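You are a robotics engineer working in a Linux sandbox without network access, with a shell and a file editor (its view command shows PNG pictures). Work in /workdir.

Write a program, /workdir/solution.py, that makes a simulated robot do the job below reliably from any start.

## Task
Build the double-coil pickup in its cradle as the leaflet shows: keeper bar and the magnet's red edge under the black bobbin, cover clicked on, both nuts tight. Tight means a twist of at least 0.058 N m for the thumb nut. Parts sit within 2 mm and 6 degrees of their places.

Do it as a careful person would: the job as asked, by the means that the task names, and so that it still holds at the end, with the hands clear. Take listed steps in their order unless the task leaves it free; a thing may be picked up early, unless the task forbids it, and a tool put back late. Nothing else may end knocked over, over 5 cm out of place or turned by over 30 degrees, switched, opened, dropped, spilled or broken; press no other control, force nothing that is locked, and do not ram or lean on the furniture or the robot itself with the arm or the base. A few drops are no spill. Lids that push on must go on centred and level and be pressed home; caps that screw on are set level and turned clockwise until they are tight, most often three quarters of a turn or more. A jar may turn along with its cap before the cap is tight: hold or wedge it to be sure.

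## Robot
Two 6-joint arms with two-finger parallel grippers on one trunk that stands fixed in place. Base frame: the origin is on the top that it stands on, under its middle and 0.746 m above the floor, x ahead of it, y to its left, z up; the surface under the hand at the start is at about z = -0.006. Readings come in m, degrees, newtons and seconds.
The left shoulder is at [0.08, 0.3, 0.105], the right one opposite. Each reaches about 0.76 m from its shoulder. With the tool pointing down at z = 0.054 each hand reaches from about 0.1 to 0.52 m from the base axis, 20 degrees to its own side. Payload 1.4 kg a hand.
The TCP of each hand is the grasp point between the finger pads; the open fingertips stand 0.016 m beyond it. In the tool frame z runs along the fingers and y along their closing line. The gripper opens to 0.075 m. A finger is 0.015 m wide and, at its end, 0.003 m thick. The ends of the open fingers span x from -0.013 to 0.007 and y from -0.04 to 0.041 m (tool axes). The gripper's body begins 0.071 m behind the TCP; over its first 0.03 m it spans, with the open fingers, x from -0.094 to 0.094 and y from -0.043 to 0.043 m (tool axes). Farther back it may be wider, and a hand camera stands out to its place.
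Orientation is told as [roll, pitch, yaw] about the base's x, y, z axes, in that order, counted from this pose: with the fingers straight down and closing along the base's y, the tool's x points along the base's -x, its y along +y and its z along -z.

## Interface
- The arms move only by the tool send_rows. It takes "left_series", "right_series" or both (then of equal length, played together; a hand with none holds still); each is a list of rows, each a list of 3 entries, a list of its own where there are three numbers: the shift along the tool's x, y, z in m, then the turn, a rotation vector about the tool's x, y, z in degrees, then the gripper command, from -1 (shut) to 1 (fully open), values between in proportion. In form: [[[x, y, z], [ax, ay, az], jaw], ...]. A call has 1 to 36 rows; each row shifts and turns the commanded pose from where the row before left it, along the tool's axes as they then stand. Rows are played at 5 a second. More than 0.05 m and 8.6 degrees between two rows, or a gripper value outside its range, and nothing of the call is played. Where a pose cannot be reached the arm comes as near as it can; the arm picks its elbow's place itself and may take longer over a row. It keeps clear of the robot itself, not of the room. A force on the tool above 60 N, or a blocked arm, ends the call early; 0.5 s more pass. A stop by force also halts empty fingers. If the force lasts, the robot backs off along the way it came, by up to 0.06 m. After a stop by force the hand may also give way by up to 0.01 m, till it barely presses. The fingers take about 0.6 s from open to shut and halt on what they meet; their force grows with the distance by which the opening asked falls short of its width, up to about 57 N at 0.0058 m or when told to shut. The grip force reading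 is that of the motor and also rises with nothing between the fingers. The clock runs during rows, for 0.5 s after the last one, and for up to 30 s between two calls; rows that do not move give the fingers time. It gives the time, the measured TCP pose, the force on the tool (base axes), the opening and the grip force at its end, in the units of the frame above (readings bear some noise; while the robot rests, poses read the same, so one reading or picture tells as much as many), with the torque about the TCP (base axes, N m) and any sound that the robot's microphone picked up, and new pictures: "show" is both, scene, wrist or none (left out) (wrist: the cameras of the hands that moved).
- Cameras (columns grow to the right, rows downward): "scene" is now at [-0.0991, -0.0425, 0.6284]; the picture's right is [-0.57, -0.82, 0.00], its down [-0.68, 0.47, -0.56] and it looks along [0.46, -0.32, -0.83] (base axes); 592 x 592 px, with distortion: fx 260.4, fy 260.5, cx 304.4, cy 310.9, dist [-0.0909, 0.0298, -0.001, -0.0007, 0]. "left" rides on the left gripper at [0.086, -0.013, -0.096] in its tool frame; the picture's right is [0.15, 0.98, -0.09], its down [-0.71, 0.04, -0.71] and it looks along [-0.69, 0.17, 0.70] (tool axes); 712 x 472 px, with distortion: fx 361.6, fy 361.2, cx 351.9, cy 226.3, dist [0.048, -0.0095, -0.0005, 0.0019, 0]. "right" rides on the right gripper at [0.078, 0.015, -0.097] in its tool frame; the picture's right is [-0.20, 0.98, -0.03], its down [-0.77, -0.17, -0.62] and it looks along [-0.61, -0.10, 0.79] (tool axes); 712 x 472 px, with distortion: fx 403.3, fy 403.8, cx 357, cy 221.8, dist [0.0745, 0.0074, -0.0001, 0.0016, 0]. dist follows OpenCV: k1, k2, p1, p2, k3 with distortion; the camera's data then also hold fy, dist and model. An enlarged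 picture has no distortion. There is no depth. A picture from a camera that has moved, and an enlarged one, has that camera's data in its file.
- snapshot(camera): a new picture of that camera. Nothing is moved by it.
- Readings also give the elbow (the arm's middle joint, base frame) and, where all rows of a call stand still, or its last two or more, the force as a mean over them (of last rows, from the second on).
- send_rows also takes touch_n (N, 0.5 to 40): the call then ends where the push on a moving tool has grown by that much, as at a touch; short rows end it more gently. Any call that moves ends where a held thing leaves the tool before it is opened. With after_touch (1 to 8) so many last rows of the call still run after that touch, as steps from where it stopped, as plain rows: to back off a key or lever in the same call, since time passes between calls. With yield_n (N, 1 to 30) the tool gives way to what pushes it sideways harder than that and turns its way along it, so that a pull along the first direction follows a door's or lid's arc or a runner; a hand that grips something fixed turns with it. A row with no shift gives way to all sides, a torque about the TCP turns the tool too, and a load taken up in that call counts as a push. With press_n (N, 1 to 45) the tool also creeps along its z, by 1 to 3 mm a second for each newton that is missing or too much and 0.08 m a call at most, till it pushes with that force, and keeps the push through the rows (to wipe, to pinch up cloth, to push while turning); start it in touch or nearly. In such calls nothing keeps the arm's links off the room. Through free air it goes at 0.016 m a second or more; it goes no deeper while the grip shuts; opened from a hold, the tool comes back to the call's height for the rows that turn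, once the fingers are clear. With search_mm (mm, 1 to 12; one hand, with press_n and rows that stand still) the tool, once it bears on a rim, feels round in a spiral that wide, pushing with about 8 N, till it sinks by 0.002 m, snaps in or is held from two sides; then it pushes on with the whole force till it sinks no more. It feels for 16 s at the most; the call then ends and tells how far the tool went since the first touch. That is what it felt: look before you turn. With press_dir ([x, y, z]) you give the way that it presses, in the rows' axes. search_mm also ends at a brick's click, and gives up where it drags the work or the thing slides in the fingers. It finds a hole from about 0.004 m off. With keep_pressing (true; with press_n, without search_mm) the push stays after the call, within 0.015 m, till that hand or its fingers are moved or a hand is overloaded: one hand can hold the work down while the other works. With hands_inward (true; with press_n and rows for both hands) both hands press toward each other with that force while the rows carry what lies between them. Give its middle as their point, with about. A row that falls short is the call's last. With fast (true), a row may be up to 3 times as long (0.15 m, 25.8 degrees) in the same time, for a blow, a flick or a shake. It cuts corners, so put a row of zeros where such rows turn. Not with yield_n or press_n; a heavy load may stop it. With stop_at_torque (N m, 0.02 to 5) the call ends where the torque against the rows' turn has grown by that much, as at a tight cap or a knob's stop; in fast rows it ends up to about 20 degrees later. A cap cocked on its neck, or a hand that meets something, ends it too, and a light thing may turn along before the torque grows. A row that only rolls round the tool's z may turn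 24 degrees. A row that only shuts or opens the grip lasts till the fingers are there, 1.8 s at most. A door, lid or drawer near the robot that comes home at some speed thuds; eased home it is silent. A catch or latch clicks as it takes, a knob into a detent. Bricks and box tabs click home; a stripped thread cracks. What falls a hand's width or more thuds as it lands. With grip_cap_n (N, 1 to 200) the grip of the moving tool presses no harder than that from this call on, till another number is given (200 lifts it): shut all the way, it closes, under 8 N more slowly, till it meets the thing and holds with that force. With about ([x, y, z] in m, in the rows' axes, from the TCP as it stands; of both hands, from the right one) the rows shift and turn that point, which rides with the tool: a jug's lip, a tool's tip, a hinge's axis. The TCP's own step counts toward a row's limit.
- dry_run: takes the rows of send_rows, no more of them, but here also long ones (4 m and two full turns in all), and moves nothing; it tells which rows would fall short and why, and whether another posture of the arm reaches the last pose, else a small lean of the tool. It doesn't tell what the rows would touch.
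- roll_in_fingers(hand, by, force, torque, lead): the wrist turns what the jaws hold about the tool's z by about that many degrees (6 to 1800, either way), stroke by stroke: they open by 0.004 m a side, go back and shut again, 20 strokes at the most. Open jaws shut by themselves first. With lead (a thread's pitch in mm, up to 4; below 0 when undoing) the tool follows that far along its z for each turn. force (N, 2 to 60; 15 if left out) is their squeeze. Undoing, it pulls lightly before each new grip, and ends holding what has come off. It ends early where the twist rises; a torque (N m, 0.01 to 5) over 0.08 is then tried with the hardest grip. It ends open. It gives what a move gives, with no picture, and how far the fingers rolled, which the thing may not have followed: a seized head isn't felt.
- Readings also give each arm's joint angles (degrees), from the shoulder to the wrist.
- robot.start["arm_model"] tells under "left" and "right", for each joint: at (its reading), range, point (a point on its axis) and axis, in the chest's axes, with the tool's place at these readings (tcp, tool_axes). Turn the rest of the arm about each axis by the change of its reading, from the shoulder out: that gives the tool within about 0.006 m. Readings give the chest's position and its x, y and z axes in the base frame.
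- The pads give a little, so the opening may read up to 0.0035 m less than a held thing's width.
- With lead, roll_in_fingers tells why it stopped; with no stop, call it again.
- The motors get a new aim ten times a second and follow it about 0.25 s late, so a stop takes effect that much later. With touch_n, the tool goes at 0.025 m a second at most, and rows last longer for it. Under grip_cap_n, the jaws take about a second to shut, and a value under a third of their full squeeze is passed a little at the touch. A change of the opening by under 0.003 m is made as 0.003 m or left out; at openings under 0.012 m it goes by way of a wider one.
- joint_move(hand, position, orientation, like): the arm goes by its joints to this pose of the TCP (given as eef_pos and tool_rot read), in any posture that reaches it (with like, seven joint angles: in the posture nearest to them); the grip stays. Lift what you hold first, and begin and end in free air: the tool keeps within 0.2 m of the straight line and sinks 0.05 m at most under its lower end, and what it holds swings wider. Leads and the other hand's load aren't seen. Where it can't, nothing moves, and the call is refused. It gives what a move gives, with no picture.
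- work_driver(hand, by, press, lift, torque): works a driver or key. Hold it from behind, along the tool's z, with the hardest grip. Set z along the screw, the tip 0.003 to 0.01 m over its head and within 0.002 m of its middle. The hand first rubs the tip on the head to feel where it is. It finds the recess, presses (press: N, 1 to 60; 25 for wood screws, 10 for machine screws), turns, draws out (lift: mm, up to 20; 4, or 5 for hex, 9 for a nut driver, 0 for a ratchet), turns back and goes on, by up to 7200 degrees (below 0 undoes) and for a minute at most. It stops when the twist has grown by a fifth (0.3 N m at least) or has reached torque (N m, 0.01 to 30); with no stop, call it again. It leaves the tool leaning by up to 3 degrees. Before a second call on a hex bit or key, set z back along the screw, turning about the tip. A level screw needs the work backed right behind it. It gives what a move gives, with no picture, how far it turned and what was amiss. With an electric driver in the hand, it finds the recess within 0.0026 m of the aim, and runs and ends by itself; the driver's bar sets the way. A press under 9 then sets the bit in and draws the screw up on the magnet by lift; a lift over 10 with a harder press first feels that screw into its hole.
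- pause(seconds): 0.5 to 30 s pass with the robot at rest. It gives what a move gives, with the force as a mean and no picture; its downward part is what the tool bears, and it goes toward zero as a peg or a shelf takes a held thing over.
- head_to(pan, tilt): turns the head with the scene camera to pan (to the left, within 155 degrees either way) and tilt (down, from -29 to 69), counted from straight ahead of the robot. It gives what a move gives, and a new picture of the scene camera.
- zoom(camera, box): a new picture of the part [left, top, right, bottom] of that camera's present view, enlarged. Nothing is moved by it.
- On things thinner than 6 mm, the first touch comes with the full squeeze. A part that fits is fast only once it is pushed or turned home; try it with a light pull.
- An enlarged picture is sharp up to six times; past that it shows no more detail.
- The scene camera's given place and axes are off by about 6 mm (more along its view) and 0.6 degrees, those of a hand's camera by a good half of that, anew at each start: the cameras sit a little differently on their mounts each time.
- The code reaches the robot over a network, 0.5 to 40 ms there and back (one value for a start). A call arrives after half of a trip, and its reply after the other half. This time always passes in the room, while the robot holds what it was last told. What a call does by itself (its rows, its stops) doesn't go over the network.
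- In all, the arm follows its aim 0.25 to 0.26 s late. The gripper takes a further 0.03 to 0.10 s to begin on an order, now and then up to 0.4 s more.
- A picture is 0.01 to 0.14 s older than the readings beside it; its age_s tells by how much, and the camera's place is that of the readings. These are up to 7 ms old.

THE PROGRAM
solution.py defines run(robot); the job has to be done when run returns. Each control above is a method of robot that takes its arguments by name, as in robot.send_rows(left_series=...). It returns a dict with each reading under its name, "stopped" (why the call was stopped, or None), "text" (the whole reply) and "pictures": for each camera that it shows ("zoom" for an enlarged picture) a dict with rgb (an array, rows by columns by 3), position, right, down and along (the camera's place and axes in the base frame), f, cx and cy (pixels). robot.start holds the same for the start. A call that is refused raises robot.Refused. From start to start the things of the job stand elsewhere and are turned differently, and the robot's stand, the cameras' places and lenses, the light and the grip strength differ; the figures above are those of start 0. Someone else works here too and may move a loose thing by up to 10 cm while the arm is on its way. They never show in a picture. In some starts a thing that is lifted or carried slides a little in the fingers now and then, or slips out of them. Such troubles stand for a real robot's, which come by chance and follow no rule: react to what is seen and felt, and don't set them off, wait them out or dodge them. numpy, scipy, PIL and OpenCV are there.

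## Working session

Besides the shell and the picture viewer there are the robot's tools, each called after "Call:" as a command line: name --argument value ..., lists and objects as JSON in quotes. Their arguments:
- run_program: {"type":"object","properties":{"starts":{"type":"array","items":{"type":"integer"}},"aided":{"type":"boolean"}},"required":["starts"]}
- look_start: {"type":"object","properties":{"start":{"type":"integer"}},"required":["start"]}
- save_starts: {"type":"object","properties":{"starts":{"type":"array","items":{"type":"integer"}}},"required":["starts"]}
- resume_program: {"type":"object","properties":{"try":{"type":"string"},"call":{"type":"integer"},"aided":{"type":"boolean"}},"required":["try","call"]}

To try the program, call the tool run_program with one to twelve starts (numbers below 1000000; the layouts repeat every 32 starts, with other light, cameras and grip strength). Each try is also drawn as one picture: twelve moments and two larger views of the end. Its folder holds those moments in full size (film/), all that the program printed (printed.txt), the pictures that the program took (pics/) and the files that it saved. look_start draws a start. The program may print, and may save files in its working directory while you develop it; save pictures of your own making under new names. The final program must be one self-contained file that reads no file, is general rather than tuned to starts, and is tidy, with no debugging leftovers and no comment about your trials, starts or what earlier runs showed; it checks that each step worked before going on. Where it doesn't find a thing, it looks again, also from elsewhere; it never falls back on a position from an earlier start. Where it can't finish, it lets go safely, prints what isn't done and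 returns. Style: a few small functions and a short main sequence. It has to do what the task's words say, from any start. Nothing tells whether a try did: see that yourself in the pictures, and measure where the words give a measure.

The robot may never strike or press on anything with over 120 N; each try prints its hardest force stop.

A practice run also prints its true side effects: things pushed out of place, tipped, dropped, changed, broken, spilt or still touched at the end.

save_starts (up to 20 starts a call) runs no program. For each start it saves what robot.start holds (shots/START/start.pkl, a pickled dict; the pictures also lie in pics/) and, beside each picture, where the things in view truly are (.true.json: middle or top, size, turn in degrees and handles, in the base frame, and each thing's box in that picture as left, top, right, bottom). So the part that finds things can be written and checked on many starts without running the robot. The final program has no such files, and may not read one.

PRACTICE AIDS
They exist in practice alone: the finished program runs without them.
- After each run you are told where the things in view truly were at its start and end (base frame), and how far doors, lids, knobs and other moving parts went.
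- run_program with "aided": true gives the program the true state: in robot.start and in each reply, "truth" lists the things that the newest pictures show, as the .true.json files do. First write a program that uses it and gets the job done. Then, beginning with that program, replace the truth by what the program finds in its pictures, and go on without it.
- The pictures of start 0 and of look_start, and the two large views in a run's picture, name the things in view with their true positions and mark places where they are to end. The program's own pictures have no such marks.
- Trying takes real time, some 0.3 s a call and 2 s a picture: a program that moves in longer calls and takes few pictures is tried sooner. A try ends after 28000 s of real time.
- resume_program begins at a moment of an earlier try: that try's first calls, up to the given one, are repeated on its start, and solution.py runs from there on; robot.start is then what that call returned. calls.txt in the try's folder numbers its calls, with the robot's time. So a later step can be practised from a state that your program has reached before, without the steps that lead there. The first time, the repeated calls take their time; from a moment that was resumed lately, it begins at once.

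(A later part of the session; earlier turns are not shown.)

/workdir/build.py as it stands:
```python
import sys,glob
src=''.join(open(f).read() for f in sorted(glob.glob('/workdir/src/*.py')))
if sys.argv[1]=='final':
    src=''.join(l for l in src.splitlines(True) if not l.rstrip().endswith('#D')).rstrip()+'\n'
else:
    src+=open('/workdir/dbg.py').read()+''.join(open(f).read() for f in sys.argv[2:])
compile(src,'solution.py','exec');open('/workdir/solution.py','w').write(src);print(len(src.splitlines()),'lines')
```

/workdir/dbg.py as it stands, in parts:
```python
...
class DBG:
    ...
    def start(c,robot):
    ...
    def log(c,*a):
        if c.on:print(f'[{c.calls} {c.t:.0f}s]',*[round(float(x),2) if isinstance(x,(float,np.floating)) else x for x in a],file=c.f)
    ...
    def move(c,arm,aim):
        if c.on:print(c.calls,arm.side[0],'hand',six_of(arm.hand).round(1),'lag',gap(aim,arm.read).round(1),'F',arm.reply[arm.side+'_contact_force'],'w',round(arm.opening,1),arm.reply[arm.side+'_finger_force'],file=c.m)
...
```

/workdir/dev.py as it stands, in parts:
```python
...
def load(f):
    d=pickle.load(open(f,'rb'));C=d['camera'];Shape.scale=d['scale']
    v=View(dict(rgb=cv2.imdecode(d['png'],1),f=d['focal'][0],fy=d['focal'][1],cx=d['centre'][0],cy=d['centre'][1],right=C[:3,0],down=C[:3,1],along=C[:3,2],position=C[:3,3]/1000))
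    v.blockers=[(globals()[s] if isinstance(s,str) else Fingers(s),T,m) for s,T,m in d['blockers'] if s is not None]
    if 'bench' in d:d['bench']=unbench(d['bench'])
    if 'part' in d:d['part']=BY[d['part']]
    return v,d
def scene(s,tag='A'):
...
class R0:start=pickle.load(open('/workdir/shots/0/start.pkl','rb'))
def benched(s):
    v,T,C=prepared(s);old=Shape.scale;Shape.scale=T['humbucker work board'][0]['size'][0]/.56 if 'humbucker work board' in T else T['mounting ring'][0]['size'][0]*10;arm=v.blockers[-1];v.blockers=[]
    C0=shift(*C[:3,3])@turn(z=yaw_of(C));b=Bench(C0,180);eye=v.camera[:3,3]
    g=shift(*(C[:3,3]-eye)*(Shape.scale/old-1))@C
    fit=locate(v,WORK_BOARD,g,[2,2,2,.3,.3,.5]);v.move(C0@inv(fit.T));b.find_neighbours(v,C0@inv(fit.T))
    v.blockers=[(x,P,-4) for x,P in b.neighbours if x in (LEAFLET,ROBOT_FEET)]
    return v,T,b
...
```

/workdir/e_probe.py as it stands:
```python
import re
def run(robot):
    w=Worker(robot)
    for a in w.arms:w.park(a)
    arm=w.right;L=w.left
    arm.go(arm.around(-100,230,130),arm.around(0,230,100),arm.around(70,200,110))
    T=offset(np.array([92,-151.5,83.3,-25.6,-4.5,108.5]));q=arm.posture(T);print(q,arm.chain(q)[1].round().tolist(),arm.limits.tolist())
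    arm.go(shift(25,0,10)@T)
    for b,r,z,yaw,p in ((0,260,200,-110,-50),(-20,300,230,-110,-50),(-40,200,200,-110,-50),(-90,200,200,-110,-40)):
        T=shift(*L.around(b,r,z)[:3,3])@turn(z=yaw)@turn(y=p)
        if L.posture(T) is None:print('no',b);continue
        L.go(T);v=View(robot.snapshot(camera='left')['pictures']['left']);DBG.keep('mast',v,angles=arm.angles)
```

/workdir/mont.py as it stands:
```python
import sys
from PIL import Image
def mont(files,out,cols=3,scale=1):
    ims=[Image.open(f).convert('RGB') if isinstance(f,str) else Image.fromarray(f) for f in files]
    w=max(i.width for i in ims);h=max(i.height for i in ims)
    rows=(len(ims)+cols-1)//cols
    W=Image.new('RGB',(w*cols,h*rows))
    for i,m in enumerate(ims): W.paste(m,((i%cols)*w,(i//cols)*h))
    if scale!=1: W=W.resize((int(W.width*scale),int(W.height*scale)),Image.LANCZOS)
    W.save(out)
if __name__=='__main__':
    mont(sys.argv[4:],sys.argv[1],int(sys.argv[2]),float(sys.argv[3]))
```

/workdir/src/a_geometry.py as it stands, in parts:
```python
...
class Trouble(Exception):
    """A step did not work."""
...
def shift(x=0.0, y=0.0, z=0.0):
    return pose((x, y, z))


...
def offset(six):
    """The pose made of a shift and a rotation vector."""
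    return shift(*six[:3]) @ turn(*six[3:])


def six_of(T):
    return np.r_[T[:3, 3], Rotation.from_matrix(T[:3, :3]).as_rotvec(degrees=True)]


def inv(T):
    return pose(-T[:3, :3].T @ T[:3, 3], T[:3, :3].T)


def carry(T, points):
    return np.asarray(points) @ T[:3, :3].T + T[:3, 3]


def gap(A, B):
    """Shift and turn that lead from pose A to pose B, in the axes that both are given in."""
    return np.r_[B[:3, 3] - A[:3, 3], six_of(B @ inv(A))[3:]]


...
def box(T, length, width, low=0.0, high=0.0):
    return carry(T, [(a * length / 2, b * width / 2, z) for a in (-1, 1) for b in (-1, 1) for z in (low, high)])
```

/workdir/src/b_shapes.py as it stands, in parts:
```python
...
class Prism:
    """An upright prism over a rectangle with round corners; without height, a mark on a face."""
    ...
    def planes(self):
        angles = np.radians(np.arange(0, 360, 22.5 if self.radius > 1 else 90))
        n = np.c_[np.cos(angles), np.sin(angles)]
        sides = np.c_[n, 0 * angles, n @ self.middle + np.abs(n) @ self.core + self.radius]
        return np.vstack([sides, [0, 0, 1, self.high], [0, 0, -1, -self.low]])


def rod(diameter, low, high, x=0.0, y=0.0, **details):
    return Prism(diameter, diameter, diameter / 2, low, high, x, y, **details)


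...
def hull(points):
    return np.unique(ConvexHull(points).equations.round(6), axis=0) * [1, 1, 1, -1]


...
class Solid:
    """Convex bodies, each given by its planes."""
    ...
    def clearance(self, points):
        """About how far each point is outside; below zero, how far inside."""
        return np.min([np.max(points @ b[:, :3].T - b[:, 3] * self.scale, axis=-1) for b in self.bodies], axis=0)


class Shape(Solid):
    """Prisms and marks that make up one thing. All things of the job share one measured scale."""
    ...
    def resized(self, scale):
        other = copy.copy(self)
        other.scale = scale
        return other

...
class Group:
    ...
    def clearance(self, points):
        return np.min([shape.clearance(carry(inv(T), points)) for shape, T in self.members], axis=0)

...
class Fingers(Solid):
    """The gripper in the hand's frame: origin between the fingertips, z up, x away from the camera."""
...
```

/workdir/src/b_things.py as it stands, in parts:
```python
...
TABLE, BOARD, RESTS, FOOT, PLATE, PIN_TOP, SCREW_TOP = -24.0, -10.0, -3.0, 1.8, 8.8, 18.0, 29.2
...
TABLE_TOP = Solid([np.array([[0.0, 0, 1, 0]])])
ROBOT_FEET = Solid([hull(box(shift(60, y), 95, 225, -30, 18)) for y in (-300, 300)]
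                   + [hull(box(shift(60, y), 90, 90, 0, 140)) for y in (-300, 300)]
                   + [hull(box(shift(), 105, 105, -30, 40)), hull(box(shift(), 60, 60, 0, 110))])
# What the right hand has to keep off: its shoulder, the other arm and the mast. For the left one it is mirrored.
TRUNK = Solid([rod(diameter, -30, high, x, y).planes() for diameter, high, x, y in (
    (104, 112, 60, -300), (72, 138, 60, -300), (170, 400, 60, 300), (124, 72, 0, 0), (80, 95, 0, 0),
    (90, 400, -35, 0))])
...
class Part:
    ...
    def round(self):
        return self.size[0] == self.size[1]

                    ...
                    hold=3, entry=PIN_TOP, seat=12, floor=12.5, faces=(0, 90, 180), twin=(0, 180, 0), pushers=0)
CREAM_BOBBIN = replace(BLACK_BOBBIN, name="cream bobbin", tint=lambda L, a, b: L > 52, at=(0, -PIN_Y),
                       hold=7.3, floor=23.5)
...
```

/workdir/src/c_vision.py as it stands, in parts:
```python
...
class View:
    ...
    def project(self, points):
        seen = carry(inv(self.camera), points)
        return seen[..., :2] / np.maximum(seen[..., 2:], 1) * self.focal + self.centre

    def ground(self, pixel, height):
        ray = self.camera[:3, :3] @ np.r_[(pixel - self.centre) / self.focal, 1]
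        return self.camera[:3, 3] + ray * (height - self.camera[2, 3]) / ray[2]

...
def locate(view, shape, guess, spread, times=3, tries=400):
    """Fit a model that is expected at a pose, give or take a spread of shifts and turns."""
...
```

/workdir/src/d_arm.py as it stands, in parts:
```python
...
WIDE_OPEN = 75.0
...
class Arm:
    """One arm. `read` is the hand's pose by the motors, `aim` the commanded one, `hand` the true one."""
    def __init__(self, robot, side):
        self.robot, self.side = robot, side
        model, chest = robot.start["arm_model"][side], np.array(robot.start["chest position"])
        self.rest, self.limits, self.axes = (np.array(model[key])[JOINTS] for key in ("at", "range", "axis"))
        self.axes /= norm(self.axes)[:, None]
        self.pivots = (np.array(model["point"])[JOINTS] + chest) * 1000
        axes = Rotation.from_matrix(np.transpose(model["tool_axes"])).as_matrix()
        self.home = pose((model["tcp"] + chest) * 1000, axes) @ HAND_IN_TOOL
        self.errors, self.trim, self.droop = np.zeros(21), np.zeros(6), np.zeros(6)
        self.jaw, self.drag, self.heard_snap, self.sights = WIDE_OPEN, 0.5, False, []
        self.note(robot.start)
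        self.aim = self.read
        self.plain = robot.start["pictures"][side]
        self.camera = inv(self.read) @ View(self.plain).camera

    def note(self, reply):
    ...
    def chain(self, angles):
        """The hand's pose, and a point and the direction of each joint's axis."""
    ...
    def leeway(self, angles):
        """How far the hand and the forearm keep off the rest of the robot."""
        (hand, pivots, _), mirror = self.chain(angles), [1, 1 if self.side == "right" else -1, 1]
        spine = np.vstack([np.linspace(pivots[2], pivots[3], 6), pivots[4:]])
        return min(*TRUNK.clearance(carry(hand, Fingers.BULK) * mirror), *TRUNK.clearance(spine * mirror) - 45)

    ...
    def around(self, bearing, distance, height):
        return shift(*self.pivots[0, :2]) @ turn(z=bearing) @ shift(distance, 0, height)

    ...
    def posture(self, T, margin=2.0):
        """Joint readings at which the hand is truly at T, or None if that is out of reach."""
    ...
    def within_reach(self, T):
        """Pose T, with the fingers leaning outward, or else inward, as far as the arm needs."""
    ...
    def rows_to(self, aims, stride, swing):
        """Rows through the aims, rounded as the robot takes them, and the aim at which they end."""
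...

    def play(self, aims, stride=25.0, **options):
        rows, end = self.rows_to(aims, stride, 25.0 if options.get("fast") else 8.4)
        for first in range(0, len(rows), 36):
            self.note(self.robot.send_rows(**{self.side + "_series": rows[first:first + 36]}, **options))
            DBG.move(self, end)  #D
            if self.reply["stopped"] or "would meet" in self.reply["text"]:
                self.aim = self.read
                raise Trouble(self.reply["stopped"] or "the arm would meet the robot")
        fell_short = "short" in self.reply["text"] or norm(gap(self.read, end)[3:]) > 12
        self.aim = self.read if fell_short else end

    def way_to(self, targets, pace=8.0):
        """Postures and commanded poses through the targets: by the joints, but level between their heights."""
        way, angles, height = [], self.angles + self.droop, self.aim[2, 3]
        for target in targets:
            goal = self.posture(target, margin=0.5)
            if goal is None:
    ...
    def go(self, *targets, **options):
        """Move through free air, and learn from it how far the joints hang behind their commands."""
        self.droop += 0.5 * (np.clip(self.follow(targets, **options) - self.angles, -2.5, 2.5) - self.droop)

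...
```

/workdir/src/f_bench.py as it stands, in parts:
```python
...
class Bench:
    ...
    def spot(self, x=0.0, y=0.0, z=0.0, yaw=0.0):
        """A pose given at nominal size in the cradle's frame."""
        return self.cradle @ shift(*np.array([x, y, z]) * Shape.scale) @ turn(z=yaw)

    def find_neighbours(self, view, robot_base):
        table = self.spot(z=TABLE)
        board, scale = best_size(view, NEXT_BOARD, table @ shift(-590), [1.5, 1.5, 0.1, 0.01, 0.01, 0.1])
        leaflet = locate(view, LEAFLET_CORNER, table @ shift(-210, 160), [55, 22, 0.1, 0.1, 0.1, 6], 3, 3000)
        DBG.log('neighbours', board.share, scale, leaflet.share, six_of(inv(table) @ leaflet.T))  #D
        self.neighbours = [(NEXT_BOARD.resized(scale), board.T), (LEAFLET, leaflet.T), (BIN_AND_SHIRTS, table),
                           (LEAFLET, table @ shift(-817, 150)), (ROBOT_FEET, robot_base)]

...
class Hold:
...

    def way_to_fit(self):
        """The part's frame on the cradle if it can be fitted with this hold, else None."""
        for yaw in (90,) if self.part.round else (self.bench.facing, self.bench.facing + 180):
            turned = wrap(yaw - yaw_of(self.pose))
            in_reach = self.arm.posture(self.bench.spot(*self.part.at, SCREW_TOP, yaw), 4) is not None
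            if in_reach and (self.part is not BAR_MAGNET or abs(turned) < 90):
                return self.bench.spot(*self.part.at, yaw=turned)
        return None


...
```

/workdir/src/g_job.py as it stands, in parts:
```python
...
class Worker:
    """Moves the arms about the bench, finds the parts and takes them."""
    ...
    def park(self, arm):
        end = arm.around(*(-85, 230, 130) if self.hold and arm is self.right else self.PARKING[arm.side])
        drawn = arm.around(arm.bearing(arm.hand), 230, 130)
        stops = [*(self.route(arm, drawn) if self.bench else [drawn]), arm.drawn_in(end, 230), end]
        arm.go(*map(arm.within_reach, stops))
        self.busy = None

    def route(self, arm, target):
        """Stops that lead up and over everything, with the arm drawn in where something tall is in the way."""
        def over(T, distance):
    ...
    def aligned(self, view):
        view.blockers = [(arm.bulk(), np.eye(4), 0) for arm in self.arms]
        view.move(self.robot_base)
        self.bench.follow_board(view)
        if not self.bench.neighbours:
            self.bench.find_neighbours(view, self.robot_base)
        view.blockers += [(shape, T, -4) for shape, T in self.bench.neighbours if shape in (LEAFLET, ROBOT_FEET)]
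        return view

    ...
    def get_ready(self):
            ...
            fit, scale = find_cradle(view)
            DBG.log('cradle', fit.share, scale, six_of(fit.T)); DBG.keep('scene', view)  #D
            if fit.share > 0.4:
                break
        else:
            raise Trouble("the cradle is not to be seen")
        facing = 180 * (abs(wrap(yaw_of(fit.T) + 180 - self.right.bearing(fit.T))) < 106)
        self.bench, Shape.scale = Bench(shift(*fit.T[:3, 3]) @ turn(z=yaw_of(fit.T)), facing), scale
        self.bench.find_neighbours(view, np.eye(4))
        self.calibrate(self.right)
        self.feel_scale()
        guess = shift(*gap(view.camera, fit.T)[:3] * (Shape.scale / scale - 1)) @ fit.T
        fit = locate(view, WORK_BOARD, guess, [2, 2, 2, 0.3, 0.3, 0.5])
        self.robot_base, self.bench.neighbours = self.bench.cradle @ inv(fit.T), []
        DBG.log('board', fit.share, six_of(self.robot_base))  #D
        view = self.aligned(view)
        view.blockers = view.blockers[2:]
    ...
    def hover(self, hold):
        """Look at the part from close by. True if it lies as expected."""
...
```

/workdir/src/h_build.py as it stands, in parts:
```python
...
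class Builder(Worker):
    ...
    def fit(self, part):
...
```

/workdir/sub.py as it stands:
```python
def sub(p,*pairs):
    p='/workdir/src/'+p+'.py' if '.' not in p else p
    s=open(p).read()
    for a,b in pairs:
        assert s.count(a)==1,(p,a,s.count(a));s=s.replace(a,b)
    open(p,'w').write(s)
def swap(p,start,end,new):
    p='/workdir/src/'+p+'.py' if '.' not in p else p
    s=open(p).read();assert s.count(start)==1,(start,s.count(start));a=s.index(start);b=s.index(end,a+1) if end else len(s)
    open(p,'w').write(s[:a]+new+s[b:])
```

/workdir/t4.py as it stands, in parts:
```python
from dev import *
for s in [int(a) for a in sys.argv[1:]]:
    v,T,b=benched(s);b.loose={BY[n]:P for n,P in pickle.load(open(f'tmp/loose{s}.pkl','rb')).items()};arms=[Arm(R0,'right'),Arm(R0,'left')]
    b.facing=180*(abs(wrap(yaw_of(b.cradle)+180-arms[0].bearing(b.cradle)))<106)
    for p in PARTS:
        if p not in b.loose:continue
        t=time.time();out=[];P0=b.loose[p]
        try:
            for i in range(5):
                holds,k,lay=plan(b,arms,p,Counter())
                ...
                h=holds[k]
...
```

```bash
cd /workdir && ./L 158 "PLAN cream|hover cream|measure cream|TROUBLE|TEXT send|laid|cost|board " 200 | awk -F'[][ ]' '$2>215 && $2<400' | sed 's/TEXT send_rows left hand out of reach, approached as far as the arm can://; s/ cream bobbin//'; ./M 158 240 271 | cut -c1-125
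```

```text
[219 381s] cost 1.5 scale 0.9448 
[221 384s] cost 2.77 scale 0.9448 
[223 386s] cost 16.04 scale 0.9448 
[225 390s] cost 24.4 scale 0.9448 
[227 392s] cost 27.91 scale 0.9448 
[230 399s] hover 0.86 [3.1 -1.5 -1.1 -0.2 -0.6 -1.1] tilt 0.53
[232 402s] measure 0.7 [0.47 0.69 -0.37 0.05 -0.13 -0.04] z -25.25
[245 422s]  row 5 (row 5: the arm would meet the robot's body; short by 0.003 m and 0.0 degrees)
[245 422s] TROUBLE the arm would meet the robot
[247 424s] PLAN 109 left [0. -1. 3. -14. -14. -89.] spare 10 lean 18.46 [-96. -154. -18. 13. 47. 144.]
[249 438s]  row 1 (row 1: the arm would meet the robot's body; short by 0.003 m and 0.0 degrees)
[249 438s] TROUBLE the arm would meet the robot
[251 440s] PLAN 109 left [0. -1. 3. -14. -14. -89.] spare 10 lean 18.46 [-96. -154. -18. 13. 47. 144.]
[254 458s] hover 0.83 [0.7 0.1 -0.2 -0. 0. 0.1] tilt 0.54
[256 461s] measure 0.73 [0.46 0.26 -0.21 0.05 -0.1 -0.08] z -25.32
[271 484s] TROUBLE the fingers do not get down to the
[273 486s] PLAN 109 left [0. -1. 3. -14. -14. -89.] spare 10 lean 18.49 [-96. -154. -18. 13. 47. 144.]
[276 503s] hover 0.85 [0.3 -0.2 0.3 0. 0. -0.8] tilt 0.48
[278 506s] measure 0.74 [0.04 0.81 -0.33 -0. -0.11 -0.03] z -25.16
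[293 529s] TROUBLE the fingers do not get down to the
[295 531s] PLAN 109 left [0. -1. 3. -14. -14. -89.] spare 10 lean 18.44 [-96. -154. -18. 13. 47. 144.]
[298 547s] hover 0.87 [0.5 -0.2 -0. 0. -0. -0.2] tilt 0.52
[300 550s] measure 0.75 [0.26 0.58 -0.39 0.05 -0.09 0.06] z -25.24
[315 572s] TROUBLE the fingers do not get down to the
[317 575s] PLAN 109 left [0. -1. 3. -14. -14. -89.] spare 10 lean 18.46 [-96. -154. -18. 13. 47. 144.]
[320 590s] hover 0.88 [-0.1 0.2 -0.1 -0. 0. -0.4] tilt 0.49
[322 593s] measure 0.73 [0.35 0.3 -0.16 0.02 -0.11 -0.06] z -25.11
[338 617s] TROUBLE the fingers do not get down to the
[340 620s] PLAN 69 left [-0. 0. 5. 28. 0. 178.] spare 10 lean 17.79 [-95. -153. -20. 6. 24. 148.]
[343 640s] hover 0.85 [-0.3 0.1 -1.2 0.6 -0.1 0.7] tilt 0.66
[345 643s] measure 0.77 [0.63 0.09 0.3 0.03 -0.03 0.28] z -25.93
[363 670s]  row 5 (row 5: the arm would meet the robot's body; short by 0.006 m and 1.0 degrees)
[363 670s] TROUBLE the arm would meet the robot
[373 677s] board now 0.7 [-0.02 0.01 -0. -0. -0. 0.]
[375 685s] laid [0.9 -1.6 16.8 -0.1 -0.3 0.3] -3.53
[377 687s] PLAN 45 right [0. -1. 3. -14. -14. -89.] spare 10 lean 18.0 [-96. -154. -18. 13. 47. 144.]
[382 714s] hover 0.77 [-0.3 -2.1 0.4 0.2 -0.1 0.8] tilt 0.22
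[384 717s] measure 0.82 [-0.97 -0.02 0.11 -0.12 -0.02 -0.11] z -9.46
[398 742s] laid [0.1 0. 0.8 0.3 0.2 -0.1] 0.1
240 l hand [14 144 17.5 -7.6 -17.4 -51.4] lag [-4.2 -6.4 1.2 -1.5 0.9 0.] F [-0.3 -0.1 -0.3] w 74.9 0.0
241 l hand [14.2 143.9 17.8 -7.7 -17.6 -51.4] lag [-3.3 -7.2 1.9 -1.6 0.7 -0.] F [-2.2 -0.1 0.0] w 74.9 0.1
242 l hand [13.7 143.6 18.2 -8 -17.8 -51.1] lag [-3.2 -7.7 2.9 -1.8 0.5 0.1] F [1.2 -1.2 1.8] w 74.9 0.0
243 l hand [13.2 144.1 17.8 -7.9 -17.5 -51.4] lag [-3.3 -7.4 2.8 -1.8 0.5 -0.2] F [1.8 1.5 -0.9] w 74.9 0.2
244 l hand [12.7 144.3 17.7 -7.9 -17.4 -51.4] lag [-3.7 -7.4 3.1 -1.7 0.5 -0.3] F [0.4 -0.1 1.0] w 74.9 0.0
245 l hand [10.5 137.6 6.3 -8.8 -17.9 -51.] lag [-6.9 -14.6 11 -2.7 0.5 -0.1] F [3.0 -3.7 2.0] w 74.9 0.0
246 l hand [10.5 137.5 6.2 -8.9 -17.7 -51.] lag [0 -0.1 -0.1 0 0.1 -0.] F [0.1 -2.5 3.2] w 74.9 0.1
247 l hand [10.3 146 17 -8.2 -17.9 -50.9] lag [-0.5 -1 -5.1 -0.3 0.6 0.3] F [-0.1 -2.3 -1.0] w 74.9 0.1
248 l hand [12.2 171.5 48.5 -4.2 -17 -52.] lag [6.5 14.4 10 3 -0.7 -0.3] F [-1.7 -1.3 21.0] w 74.9 0.1
249 l hand [12.4 171.8 47.9 -4.2 -17.1 -52.1] lag [4 21.7 34.5 3.4 -0.7 -0.6] F [-0.9 -1.1 23.1] w 74.9 0.2
250 l hand [12.4 171.8 47.9 -4.2 -17.1 -52.1] lag [0 0 0 0 0 0.] F [-1.6 -1.0 23.7] w 74.9 0.0
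251 l hand [11.8 172 50 -4.4 -19 -52.3] lag [2 -4.1 -12.2 -1.1 -0.7 -0.1] F [1.1 0.4 7.4] w 74.9 0.0
252 l hand [3 152.5 21.5 -8 -17 -50.5] lag [-0.7 -4 -17.4 -0.3 0.2 0.5] F [-2.3 -3.1 3.1] w 74.9 0.1
253 l hand [2.7 143.9 9.4 -9.6 -16.9 -50.5] lag [-4 -5.6 -15.7 -0.8 0.8 0.6] F [-2.2 -0.6 3.5] w 74.9 0.1
255 l hand [3.1 139.1 4.5 -10.4 -16 -50.7] lag [-7.5 -4.2 -8 -0.6 1.9 0.2] F [-5.1 -0.2 12.3] w 74.9 0.1
257 l hand [3.1 139.1 4.5 -10.4 -16 -50.7] lag [-7.5 -4.2 -8 -0.6 1.9 0.2] F [-3.5 0.0 12.1] w 74.9 0.0
258 l hand [2.9 139.7 2.8 -9 -16.8 -51.1] lag [-8.1 -3.6 -5.9 -0.5 1.7 -0.] F [-1.5 2.3 15.3] w 74.9 0.1
259 l hand [3 139.7 2 -8.2 -17.1 -51.4] lag [-8.1 -3.7 -4.5 -0.1 1.6 -0.3] F [-2.4 2.3 17.0] w 74.9 0.0
260 l hand [3 139.5 1.9 -8.2 -17.3 -51.3] lag [-8.2 -3.8 -3.5 -0.2 1.5 -0.4] F [-2.7 0.6 18.7] w 74.9 0.1
261 l hand [3.3 139.3 2.1 -8.2 -17.3 -51.1] lag [-7.9 -4 -2.9 -0.4 1.6 -0.3] F [-3.3 1.3 18.5] w 74.9 0.0
262 l hand [3.1 139.3 2 -8.1 -17.3 -51.1] lag [-8.1 -4 -3.1 -0.3 1.6 -0.4] F [-1.1 0.7 18.4] w 74.9 0.1
263 l hand [3.3 139.3 1.8 -8.1 -17.5 -51.1] lag [-8 -4 -3.2 -0.5 1.5 -0.4] F [-3.0 0.5 19.1] w 74.9 0.1
264 l hand [3.4 139.2 1.9 -8 -17.5 -51.1] lag [-7.9 -4.1 -2.9 -0.4 1.4 -0.4] F [-3.1 1.4 19.1] w 74.9 0.1
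265 l hand [3.4 138.8 2.5 -8.1 -17.5 -51.1] lag [-7.9 -4.5 -2.4 -0.6 1.4 -0.5] F [-3.6 1.0 19.3] w 74.9 0.1
266 l hand [3.4 139.3 1.6 -8 -17.5 -51.] lag [-7.9 -4 -3.8 -0.5 1.3 -0.4] F [-3.2 1.9 17.1] w 74.9 0.0
267 l hand [3.6 138.7 2.7 -8.1 -17.1 -51.] lag [-7.5 -4.6 -2.1 -0.6 1.6 -0.4] F [-4.2 0.6 20.6] w 74.9 0.1
268 l hand [3.7 138.4 2.8 -8.1 -17.4 -50.9] lag [-7.5 -4.8 -2.7 -0.7 1.5 -0.3] F [-5.0 0.7 18.1] w 74.9 0.1
269 l hand [3.7 138.9 1.7 -7.7 -17.2 -50.9] lag [-7.5 -4.4 -4 -0.4 1.5 -0.3] F [-1.6 2.0 18.0] w 74.9 0.1
270 l hand [3.9 139 1.6 -7.8 -17.2 -51.1] lag [-7.3 -4.4 -3.3 -0.3 1.6 -0.4] F [-4.3 3.6 18.3] w 74.9 0.1
271 l hand [3.9 139 1.7 -8 -17.5 -51.] lag [-7.4 -4.3 -3 -0.4 1.4 -0.3] F [-1.7 0.9 18.2] w 74.9 0.1
```

```bash
cd /workdir && ./M 158 228 239 | cut -c1-125; ./M 158 360 376 | cut -c1-125; ./P <<'E'
from dev import *
a=Arm(R0,'left')
for h in ([14,144,17.5,-7.6,-17.4,-51.4],[12.4,171.8,47.9,-4.2,-17.1,-52.1],[3.1,139.1,4.5,-10.4,-16,-50.7]):
    H=offset(np.array(h));q=a.posture(H,-10);print(q.round(),a.leeway(q).round(),a.chain(q)[1].round().tolist())
    print(carry(H,[(-95,25,88),(-95,-25,88),(-105,25,130),(85,-66,80),(-8,-66,80),(-8,66,80),(85,66,80),(115,-35,180)]).round().tolist())
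E
```

```text
228 l hand [2.2 156.4 39.6 -7.8 -16.2 -49.7] lag [1 0.3 2.2 0.3 0.2 0.1] F [0.9 -0.9 2.1] w 74.9 0.2
229 l hand [2.6 150.4 18.7 -8.3 -16.5 -50.] lag [-2.1 -1 1.5 0 0.4 -0.1] F [0.3 -0.6 1.5] w 74.9 0.1
231 l hand [4.7 138.6 5.6 -10.3 -16.9 -50.4] lag [-7.4 -7.9 5.5 -1.7 1.7 0.2] F [0.0 -2.1 3.5] w 74.9 0.0
233 l hand [4.7 138.6 5.6 -10.3 -16.9 -50.4] lag [-7.4 -7.9 5.5 -1.7 1.7 0.2] F [0.0 -2.3 3.5] w 74.9 0.1
234 l hand [7 141.3 8.3 -8.4 -17.3 -51.3] lag [-5.1 -5.1 0.9 -1.2 1.1 -0.2] F [0.6 -1.2 -0.6] w 74.9 0.1
235 l hand [8.5 140.8 9.9 -8.7 -17.4 -50.6] lag [-6.1 -8.2 2.9 -1.7 1.3 0.3] F [-2.5 -1.5 0.7] w 74.9 0.1
236 l hand [8.7 141 10 -8.6 -17.1 -50.9] lag [-7.5 -8 3.3 -1.9 1.6 0.2] F [-0.7 -1.1 0.9] w 74.9 0.1
237 l hand [12.3 143 13.7 -7.3 -17.7 -51.2] lag [-4.1 -6 1.5 -1.3 0.7 0.2] F [-1.4 -1.2 -0.1] w 74.9 0.0
238 l hand [11.9 142.6 14.6 -8.4 -17.4 -50.9] lag [-4.9 -7.8 3.1 -2 1.2 0.3] F [0.0 0.2 0.1] w 74.9 0.0
239 l hand [11.9 142.7 14.3 -8.1 -17.3 -51.2] lag [-5.7 -7.7 3.1 -1.9 1.2 0.2] F [-1.5 -2.1 0.4] w 74.9 0.0
360 l hand [14.2 142.2 -4.7 -21.3 -7.7 -140.6] lag [1.6 -0.2 -19.4 0.3 -0.7 0.4] F [-1.4 -1.2 0.0] w 26.9 0.0
361 l hand [14.2 143.2 -5.7 -21.2 -7 -140.6] lag [1.5 0.7 -20.2 0.7 -0.7 0.3] F [-0.4 0.3 -1.6] w 26.9 0.1
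362 l hand [12.7 145.2 -5.3 -21.6 -6.3 -140.3] lag [0.1 2.7 -19.8 1.1 -0.2 0.4] F [-1.1 0.3 -0.2] w 16.3 20.9
363 l hand [17.8 135.7 63.8 -1.6 -0.8 -138.7] lag [-107.5 134.9 25.5 4.5 -23.8 -28.5] F [-0.9 2.3 -1.6] w 16.3 21.1
364 l hand [244.9 388.3 148.4 -0.2 -2.4 25.4] lag [-3.9 1.4 2.1 0.2 -0.5 0.5] F [-0.1 -1.5 -2.2] w 16.1 21.6
374 l hand [274.9 149 43 -3.6 -17.9 -20.2] lag [-1.7 2 4.2 0.1 0.3 0.3] F [2.6 -0.8 0.3] w 16.1 20.3
375 l hand [279.1 148.2 26.6 -3.2 -18.1 -19.8] lag [-0.4 1.2 3.2 0.2 0 0.7] F [-0.8 1.5 -1.5] w 16.1 20.7
376 l hand [280 147.3 26.6 -3.2 -18.3 -19.8] lag [0.4 0.3 3.3 0.1 -0.3 0.7] F [0.4 -0.8 -0.4] w 24.0 0.2
[111. -27. 145.  53. 106.  58.] 16.0 [[60.0, 300.0, 64.0], [53.0, 281.0, 105.0], [96.0, 392.0, 341.0], [7.0, 165.0, 278.0], [-11.0, 118.0, 211.0], [10.0, 145.0, 171.0]]
[[-40.0, 252.0, 71.0], [-79.0, 221.0, 71.0], [-54.0, 269.0, 108.0], [-4.0, 59.0, 119.0], [-59.0, 128.0, 90.0], [45.0, 210.0, 92.0], [99.0, 140.0, 121.0], [17.0, 79.0, 224.0]]
[116. -30. 140.  67. 106.  63.] 16.0 [[60.0, 300.0, 64.0], [51.0, 282.0, 105.0], [110.0, 402.0, 333.0], [-0.0, 177.0, 309.0], [-20.0, 136.0, 238.0], [5.0, 165.0, 201.0]]
[[-42.0, 276.0, 107.0], [-82.0, 246.0, 103.0], [-58.0, 292.0, 144.0], [-8.0, 81.0, 145.0], [-62.0, 152.0, 118.0], [42.0, 234.0, 126.0], [95.0, 162.0, 153.0], [11.0, 96.0, 251.0]]
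[112. -26. 148.  47. 105.  60.] 12.0 [[60.0, 300.0, 64.0], [52.0, 281.0, 105.0], [97.0, 390.0, 341.0], [5.0, 168.0, 264.0], [-15.0, 119.0, 199.0], [6.0, 146.0, 158.0]]
[[-49.0, 248.0, 57.0], [-88.0, 217.0, 59.0], [-62.0, 267.0, 94.0], [-11.0, 57.0, 110.0], [-67.0, 126.0, 81.0], [37.0, 208.0, 75.0], [93.0, 139.0, 104.0], [15.0, 81.0, 213.0]]
```

```bash
cd /workdir && ./P <<'E'
from dev import *
v,d=load(glob.glob('runs/035_start158/dbg/*scene.pkl')[0])
_,h=load('runs/035_start158/dbg/0230_hover.pkl');B=h['bench'].neighbours[-1][1];print(six_of(B))
v.move(B)
im=v.rgb.copy()
for z,c in ((-6,(0,255,0)),(18,(255,0,0))):
  for p in v.project(carry(B,box(shift(60,300),95,225,z,z))):cv2.circle(im,tuple(int(x) for x in p),3,c,-1)
H=offset(np.array([4.7,138.6,5.6,-10.3,-16.9,-50.4]))
for p in v.project(carry(H,Fingers(75).skin)):cv2.circle(im,tuple(int(x) for x in p),1,(0,0,255),-1)
S=carry(inv(B)@H,Fingers(75).skin);c=ROBOT_FEET.clearance(S);print(c.min(),S[c.argmin()])
im=cv2.resize(im[-330:,:500],None,fx=1.43,fy=1.43)
a=cv2.imread('runs/035_start158/dbg/0230_hover.jpg')
cv2.imwrite('tmp/a.png',np.hstack([(np.clip(im[:472,:,::-1]/255,0,1)**.6*255).astype(np.uint8),a]))
E
```

```text
[-0.01 -0.01 -0.01  0.42 -0.11  0.02]
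9.483474792031842 [ 31.54 178.02  24.38]Traceback (most recent call last):
  File "<stdin>", line 13, in <module>
    return _nx.concatenate(arrs, 1, dtype=dtype, casting=casting)
           ~~~~~~~~~~~~~~~^^^^^^^^^^^^^^^^^^^^^^^^^^^^^^^^^^^^^^^
ValueError: all the input array dimensions except for the concatenation axis must match exactly, but along dimension 0, the array at index 0 has size 472 and the array at index 1 has size 475
```

View /workdir/tmp/a.png

```text
The path /workdir/tmp/a.png does not exist. Please provide a valid path.
```

```bash
cd /workdir && ./P <<'E'
from dev import *
v,d=load(glob.glob('runs/035_start158/dbg/*scene.pkl')[0])
_,h=load('runs/035_start158/dbg/0230_hover.pkl');B=h['bench'].neighbours[-1][1]
v.move(B)
im=v.rgb.copy()
for z,c in ((-6,(0,255,0)),(18,(255,0,0))):
  for p in v.project(carry(B,box(shift(60,300),95,225,z,z))):cv2.circle(im,tuple(int(x) for x in p),3,c,-1)
H=offset(np.array([4.7,138.6,5.6,-10.3,-16.9,-50.4]))
for p in v.project(carry(H,Fingers(75).skin)):cv2.circle(im,tuple(int(x) for x in p),1,(0,0,255),-1)
im=cv2.resize(im[-330:,:500],None,fx=1.43,fy=1.43)
a=cv2.imread('runs/035_start158/dbg/0230_hover.jpg')
cv2.imwrite('tmp/a.png',np.hstack([(np.clip(im[:470,:,::-1]/255,0,1)**.6*255).astype(np.uint8),a[:470]]))
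E
```

```text
(no output)
```

View /workdir/tmp/a.png

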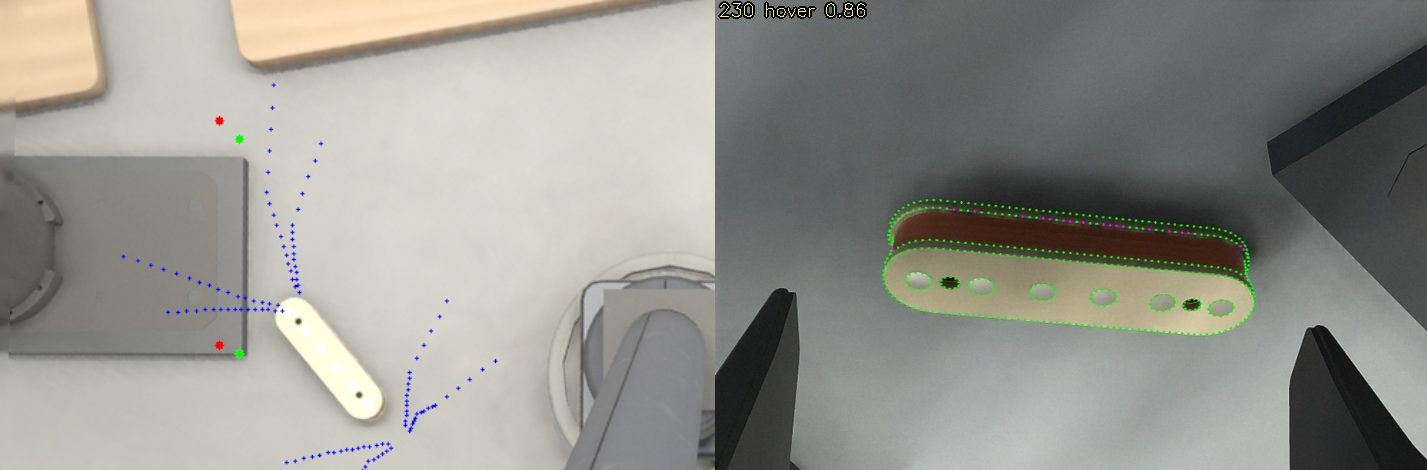

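```bash
cd /workdir && ./P <<'E'
from dev import *
hv,h=load('runs/035_start158/dbg/0230_hover.pkl');b=h['bench'];B=b.neighbours[-1][1];tz=b.spot(z=TABLE)[2,3]
foot=hv.ground(np.array([1267-715,143.]),tz);print(tz,foot,[(z,hv.ground(np.array([1272-715,175.]),z).round(1)) for z in (5,10,15,20)])
ims=[]
for r in ('035_start158','035_start139','034_start97'):
    v,d=load(glob.glob(f'runs/{r}/dbg/*scene.pkl')[0]);im=v.rgb.copy()
    for y in (-300,300):
      for p in v.project(box(shift(52,y),92,252,15,15)):cv2.circle(im,tuple(int(x) for x in p),3,(255,0,0),-1)
    ims.append(im[-260:-30,:1200])
cv2.imwrite('tmp/a.png',(np.clip(np.vstack(ims)[:,:,::-1]/255,0,1)**.6*255).astype(np.uint8))
E
```

```text
-8.211313331416855 [ 15.24 183.88  -8.21] [(5, array([  9.4, 186.5,   5. ])), (10, array([  4.8, 188.7,  10. ])), (15, array([  0.2, 190.9,  15. ])), (20, array([ -4.4, 193.2,  20. ]))]
```

View /workdir/tmp/a.png

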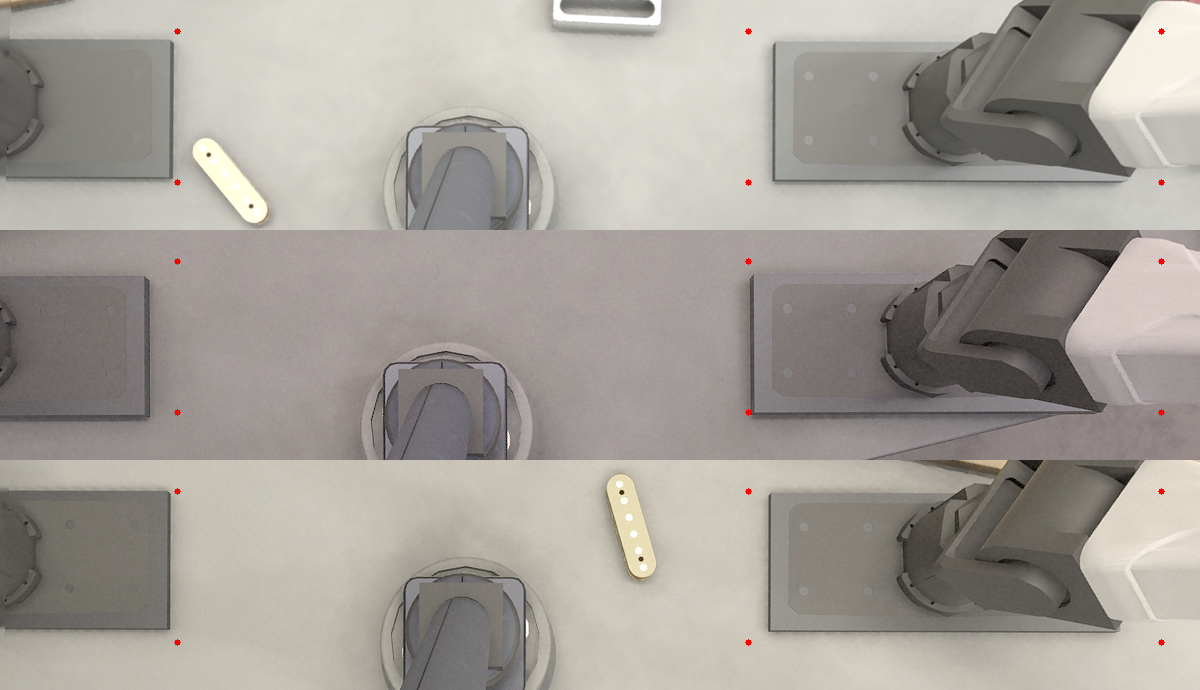

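```bash
cd /workdir && ./P <<'E'
from sub import *
swap('b_things','ROBOT_FEET = ','# What the right','''ROBOT_PLATES = Shape([Prism(86, 224, 0.3, 0, 6, 60, y) for y in (-300, 300)] + [rod(106, 0, 6, 10)], 4).resized(1)
ROBOT_FEET = Solid([hull(box(shift(60, y), 88, 226, -30, 55)) for y in (-300, 300)]
                   + [hull(box(shift(60, y), 84, 84, 0, 140)) for y in (-300, 300)]
                   + [rod(108, -30, 45, 10).planes(), hull(box(shift(5), 65, 65, 0, 115))])
''')
sub('b_things',('(124, 72, 0, 0), (80, 95, 0, 0)','(124, 72, 8, 0), (80, 95, 5, 0)'))
sub('f_bench',('''        DBG.log('neighbours', board.share,''','''        robot = locate(view, ROBOT_PLATES, shift(z=table[2, 3]), [10, 10, 3, 0.1, 0.1, 0.7], 3, 1500)
        DBG.log('neighbours', robot.share, six_of(robot.T).round(), board.share,'''),
('(ROBOT_FEET, robot_base)]','(ROBOT_FEET, robot.T)]'),('def find_neighbours(self, view, robot_base)','def find_neighbours(self, view)'))
sub('g_job',('find_neighbours(view, self.robot_base)','find_neighbours(view)'),('find_neighbours(view, np.eye(4))','find_neighbours(view)'),
('''        arm.go(*map(arm.within_reach, stops))
        self.busy = None
''','''        arm.go(*map(arm.within_reach, stops))
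        if arm.astray:
            arm.renew_aim()
        self.busy = None
'''))
sub('dev.py',('b.find_neighbours(v,C0@inv(fit.T))','b.find_neighbours(v)'))
swap('d_arm','    def play(self','    def way_to','''    def play(self, aims, stride=25.0, **options):
        rows, self.aim = self.rows_to(aims, stride, 25.0 if options.get("fast") else 8.4)
        for first in range(0, len(rows), 36):
            self.note(self.robot.send_rows(**{self.side + "_series": rows[first:first + 36]}, **options))
            DBG.move(self, self.aim)  #D
            if self.reply["stopped"] or "out of reach" in self.reply["text"]:
                self.aim, self.astray = self.read, not self.reply["stopped"]
                raise Trouble(self.reply["stopped"] or "the arm fell short")

    def renew_aim(self):
        """Command the pose that is read: after falling short, the aim is known only roughly."""
        place, angles, joints = (self.reply[self.side + key] for key in ("_eef_pos", "_tool_rot", "_joint angles"))
        self.aim, self.droop, self.astray = self.read, np.zeros(6), False
        self.note(self.robot.joint_move(hand=self.side, position=place, orientation=angles, like=joints))

''')
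sub('d_arm',('''        self.jaw, self.drag, self.heard_snap, self.sights = WIDE_OPEN, 0.5, False, []
''','''        self.jaw, self.drag, self.sights = WIDE_OPEN, 0.5, []
        self.heard_snap = self.astray = False
'''))
open('e_probe.py','w').write('''
def run(robot):
    robot=DBG.start(robot)
    w=Worker(robot)
    for a in w.arms:w.park(a)
    a=w.right
    def tour():
        for b,r in ((-110,300),(-80,230),(-124,400)):
            a.go(a.within_reach(a.around(b,r,130)),wobble=True);print(gap(a.aim,a.read).round(1))
    tour()
    a.aim=shift(5,5,10)@a.aim;a.renew_aim();print(a.reply['text'][-150:],gap(a.aim,a.read).round(1))
    tour()
''')
E
python3 build.py dev e_probe.py; ./P <<'E'
from dev import *
for r in sorted(glob.glob('runs/03[045]*')):
    f=glob.glob(r+'/dbg/*hover.pkl')
    if not f:continue
    v,d=load(glob.glob(r+'/dbg/*scene.pkl')[0]);_,h=load(f[0]);b=h['bench'];v.move(b.neighbours[-1][1])
    f=locate(v, ROBOT_PLATES, shift(z=b.spot(z=TABLE)[2,3]), [10, 10, 3, 0.1, 0.1, 0.7], 3, 1500);print(r[-8:],round(f.share,2),six_of(f.T).round(1),round(b.spot(z=TABLE)[2,3]))
E
```

```text
1701 linesTraceback (most recent call last):
  File "<stdin>", line 5, in <module>
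  File "/workdir/dev.py", line 56, in load
    if 'bench' in d:d['bench']=unbench(d['bench'])
                               ~~~~~~~^^^^^^^^^^^^
  File "/workdir/dev.py", line 87, in unbench
    b.neighbours=[(globals()[s] if isinstance(s,str) else NEXT_BOARD.resized(s),T) for s,T in d['neighbours']];return b
                   ~~~~~~~~~^^^
KeyError: 'BIN'
```

Call:
run_program --starts '[158]' --aided true

```text
start 158: the program ran to its end; ended at 27 s after 9 calls; force stops 0; side effects: none; picture: runs/036_start158/film.png
truly, at the start (base frame, m): maple spacer middle [0.252, 0.06, 0.014], turned 93.0 degrees; steel keeper bar middle [0.206, 0.056, 0.014], turned -72.0 degrees; bar magnet middle [0.308, 0.078, 0.014], turned -51.0 degrees; black bobbin middle [0.215, 0.152, 0.012], turned -68.0 degrees; cream bobbin middle [0.013, 0.15, -0.001], turned 40.0 degrees; mounting ring middle [0.262, -0.193, 0.015], turned -70.0 degrees; pickup cover middle [0.129, -0.084, 0.001], turned 87.0 degrees; thumb nut middle [0.38, -0.267, 0.018], turned 69.0 degrees; cream dome knob middle [0.25, 0.323, 0.021], turned -80.0 degrees; black dome knob middle [0.241, 0.375, 0.021], turned -80.0 degrees; small silver ring nut middle [0.175, 0.292, 0.016], turned -80.0 degrees; control plate leaflet middle [0.426, 0.57, 0.116], turned -80.0 degrees; pickup base plate middle [0.279, -0.055, 0.029], turned -80.0 degrees; red t-shirt middle [0.638, -0.436, 0.041], its own corners (two of the hem, then the upper outer ends) [[0.547, -0.46, 0.001], [0.645, -0.415, -0.002], [0.582, -0.577, 0.009], [0.559, -0.389, -0.002]], the middle of its top edge [0.753, -0.448, 0.001], 12% lying open; humbucker work board middle [0.279, -0.055, 0.008], turned -80.0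 degrees; double-coil pickup leaflet middle [0.496, 0.016, 0.116], turned -78.0 degrees
truly, at the end (base frame, m): maple spacer middle [0.252, 0.06, 0.014], turned 93.0 degrees; steel keeper bar middle [0.206, 0.056, 0.014], turned -72.0 degrees; bar magnet middle [0.308, 0.078, 0.014], turned -51.0 degrees; black bobbin middle [0.215, 0.152, 0.012], turned -68.0 degrees; cream bobbin middle [0.013, 0.15, -0.001], turned 40.0 degrees; mounting ring middle [0.262, -0.193, 0.015], turned -70.0 degrees; pickup cover middle [0.129, -0.084, 0.001], turned 87.0 degrees; black dome knob middle [0.241, 0.375, 0.021], turned -80.0 degrees; cream dome knob middle [0.25, 0.323, 0.021], turned -80.0 degrees; small black ring nut middle [0.166, 0.34, 0.016], turned -80.0 degrees; small silver ring nut middle [0.175, 0.292, 0.016], turned -80.0 degrees; alloy jig middle [0.176, 0.526, 0.015], turned -80.0 degrees; control plate work board middle [0.176, 0.526, 0.006], turned -80.0 degrees; control plate leaflet middle [0.426, 0.57, 0.116], turned -80.0 degrees; folded red t-shirt middle [0.226, -0.536, 0.023], turned -79.0 degrees; folded red t-shirt middle [0.242, -0.528, 0.002], turned -81.0 degrees
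[ 0.2 -0.5 -0.5  0.  -0.2 -0.2]
[ 0.3 -1.4 -0.7  0.1  0.  -0.2]
[ 0.1  0.8 -1.1  0.1 -0.1  0.1]
0.4359, 0.3261]
chest position: [0.0002, -0.0001, 0.1049]
chest axes: [[1.0, 0.0, 0.0], [0.0, 1.0, 0.0], [0.0, 0.0, 1.0]]
head pan, tilt: [-5.4, 63.6] [-0.3  0.1  0.  -0.1  0.1 -0.1]
[-0.7  0.7 -0.6  0.1 -0.   0. ]
[ 0.  -0.3 -0.5  0.   0.1  0.1]
[ 0.4 -0.1  0.4  0.  -0.1 -0. ]
```

```bash
cd /workdir && echo "BIN=BIN_AND_SHIRTS" >> dev.py; ./P <<'E'
from dev import *
for r in sorted(glob.glob('runs/03[045]*')):
    f=glob.glob(r+'/dbg/*hover.pkl')
    if not f:continue
    v,d=load(glob.glob(r+'/dbg/*scene.pkl')[0]);_,h=load(f[0]);b=h['bench'];v.move(b.neighbours[-1][1])
    f=locate(v, ROBOT_PLATES, shift(z=b.spot(z=TABLE)[2,3]), [10, 10, 3, 0.1, 0.1, 0.7], 3, 1500);print(r[-8:],round(f.share,2),six_of(f.T).round(1),round(b.spot(z=TABLE)[2,3]))
E
(python3 t4.py 62 33 45 & python3 t4.py 46 48 50; wait)
```

```text
start126 0.78 [ -1.2 -12.3   0.1   0.   -0.   -0.4] -3
_start67 0.6 [-1.3  6.  -1.8 -0.  -0.  -0.2] -4
_start73 0.7 [-11.6   8.8  -4.3  -0.    0.   -0.2] -7
_start76 0.73 [-6.7 11.6  1.1 -0.  -0.  -0. ] -4
_start77 0.67 [-5.7  2.9  3.8  0.   0.  -0.2] 1
_start81 0.48 [-0.2 10.8 -6.8  0.   0.   0. ] -4
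start104 0.59 [  5.2   1.1 -10.1   0.   -0.   -0.2] -12
start109 0.69 [-14.9   3.2  -1.2   0.    0.   -0.7] -3
_start97 0.76 [-1.  -0.1 -2.2  0.   0.  -0.2] -5
_start99 0.73 [10.2 -5.6 -5.2 -0.   0.  -0.1] -5
start110 0.75 [-3.3  4.8 -5.3  0.   0.  -0.1] -8
start120 0.55 [-5.6 -1.  -4.1 -0.  -0.   0.2] -5
start139 0.49 [-7.2  9.6 -5.7 -0.  -0.   0.2] -9
start158 0.78 [-5.8 -3.5 -4.9 -0.  -0.  -0.3] -8
62 black bobbin [216. 150.] tilt 0 12.9s r45 lean 18 sp 10 -> [-131. -152.] tilt 18 lean 0 | r1 lean 0 sp 10
62 cream bobbin [ 14. 150.] tilt 0 0.6s no way
46 black bobbin [135. 142.] tilt 90 57.8s r50 lean 18 sp 10 -> [ -25. -153.] tilt 90 lean 18 | r48 lean 36 sp 10 -> [ -75. -151.] tilt 36 lean 18 | r1 lean 0 sp 10
46 cream bobbin [224. 208.] tilt 0 12.8s l64 lean 0 sp 10 -> [ -77. -153.] tilt 0 lean 0 | r1 lean 0 sp 10
46 cover [ 167. -219.] tilt 0 2.8s r4 lean 18 sp 10 -> [ -38. -173.] tilt 0 lean 18 | r0 lean 0 sp 10
48 cream bobbin [377.  99.] tilt 0 12.0s r5 lean 18 sp 10 -> [-150. -172.] tilt 0 lean 18 | r1 lean 0 sp 10
50 black bobbin [307.  93.] tilt 0 26.6s r2 lean 18 sp 10 -> [128.  64.] tilt 0 lean 18 | r1 lean 0 sp 10
50 cream bobbin [181.  94.] tilt 21 13.0s r4 lean 7 sp 10 -> [-150. -171.] tilt 0 lean 18 | r0 lean 0 sp 10
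```

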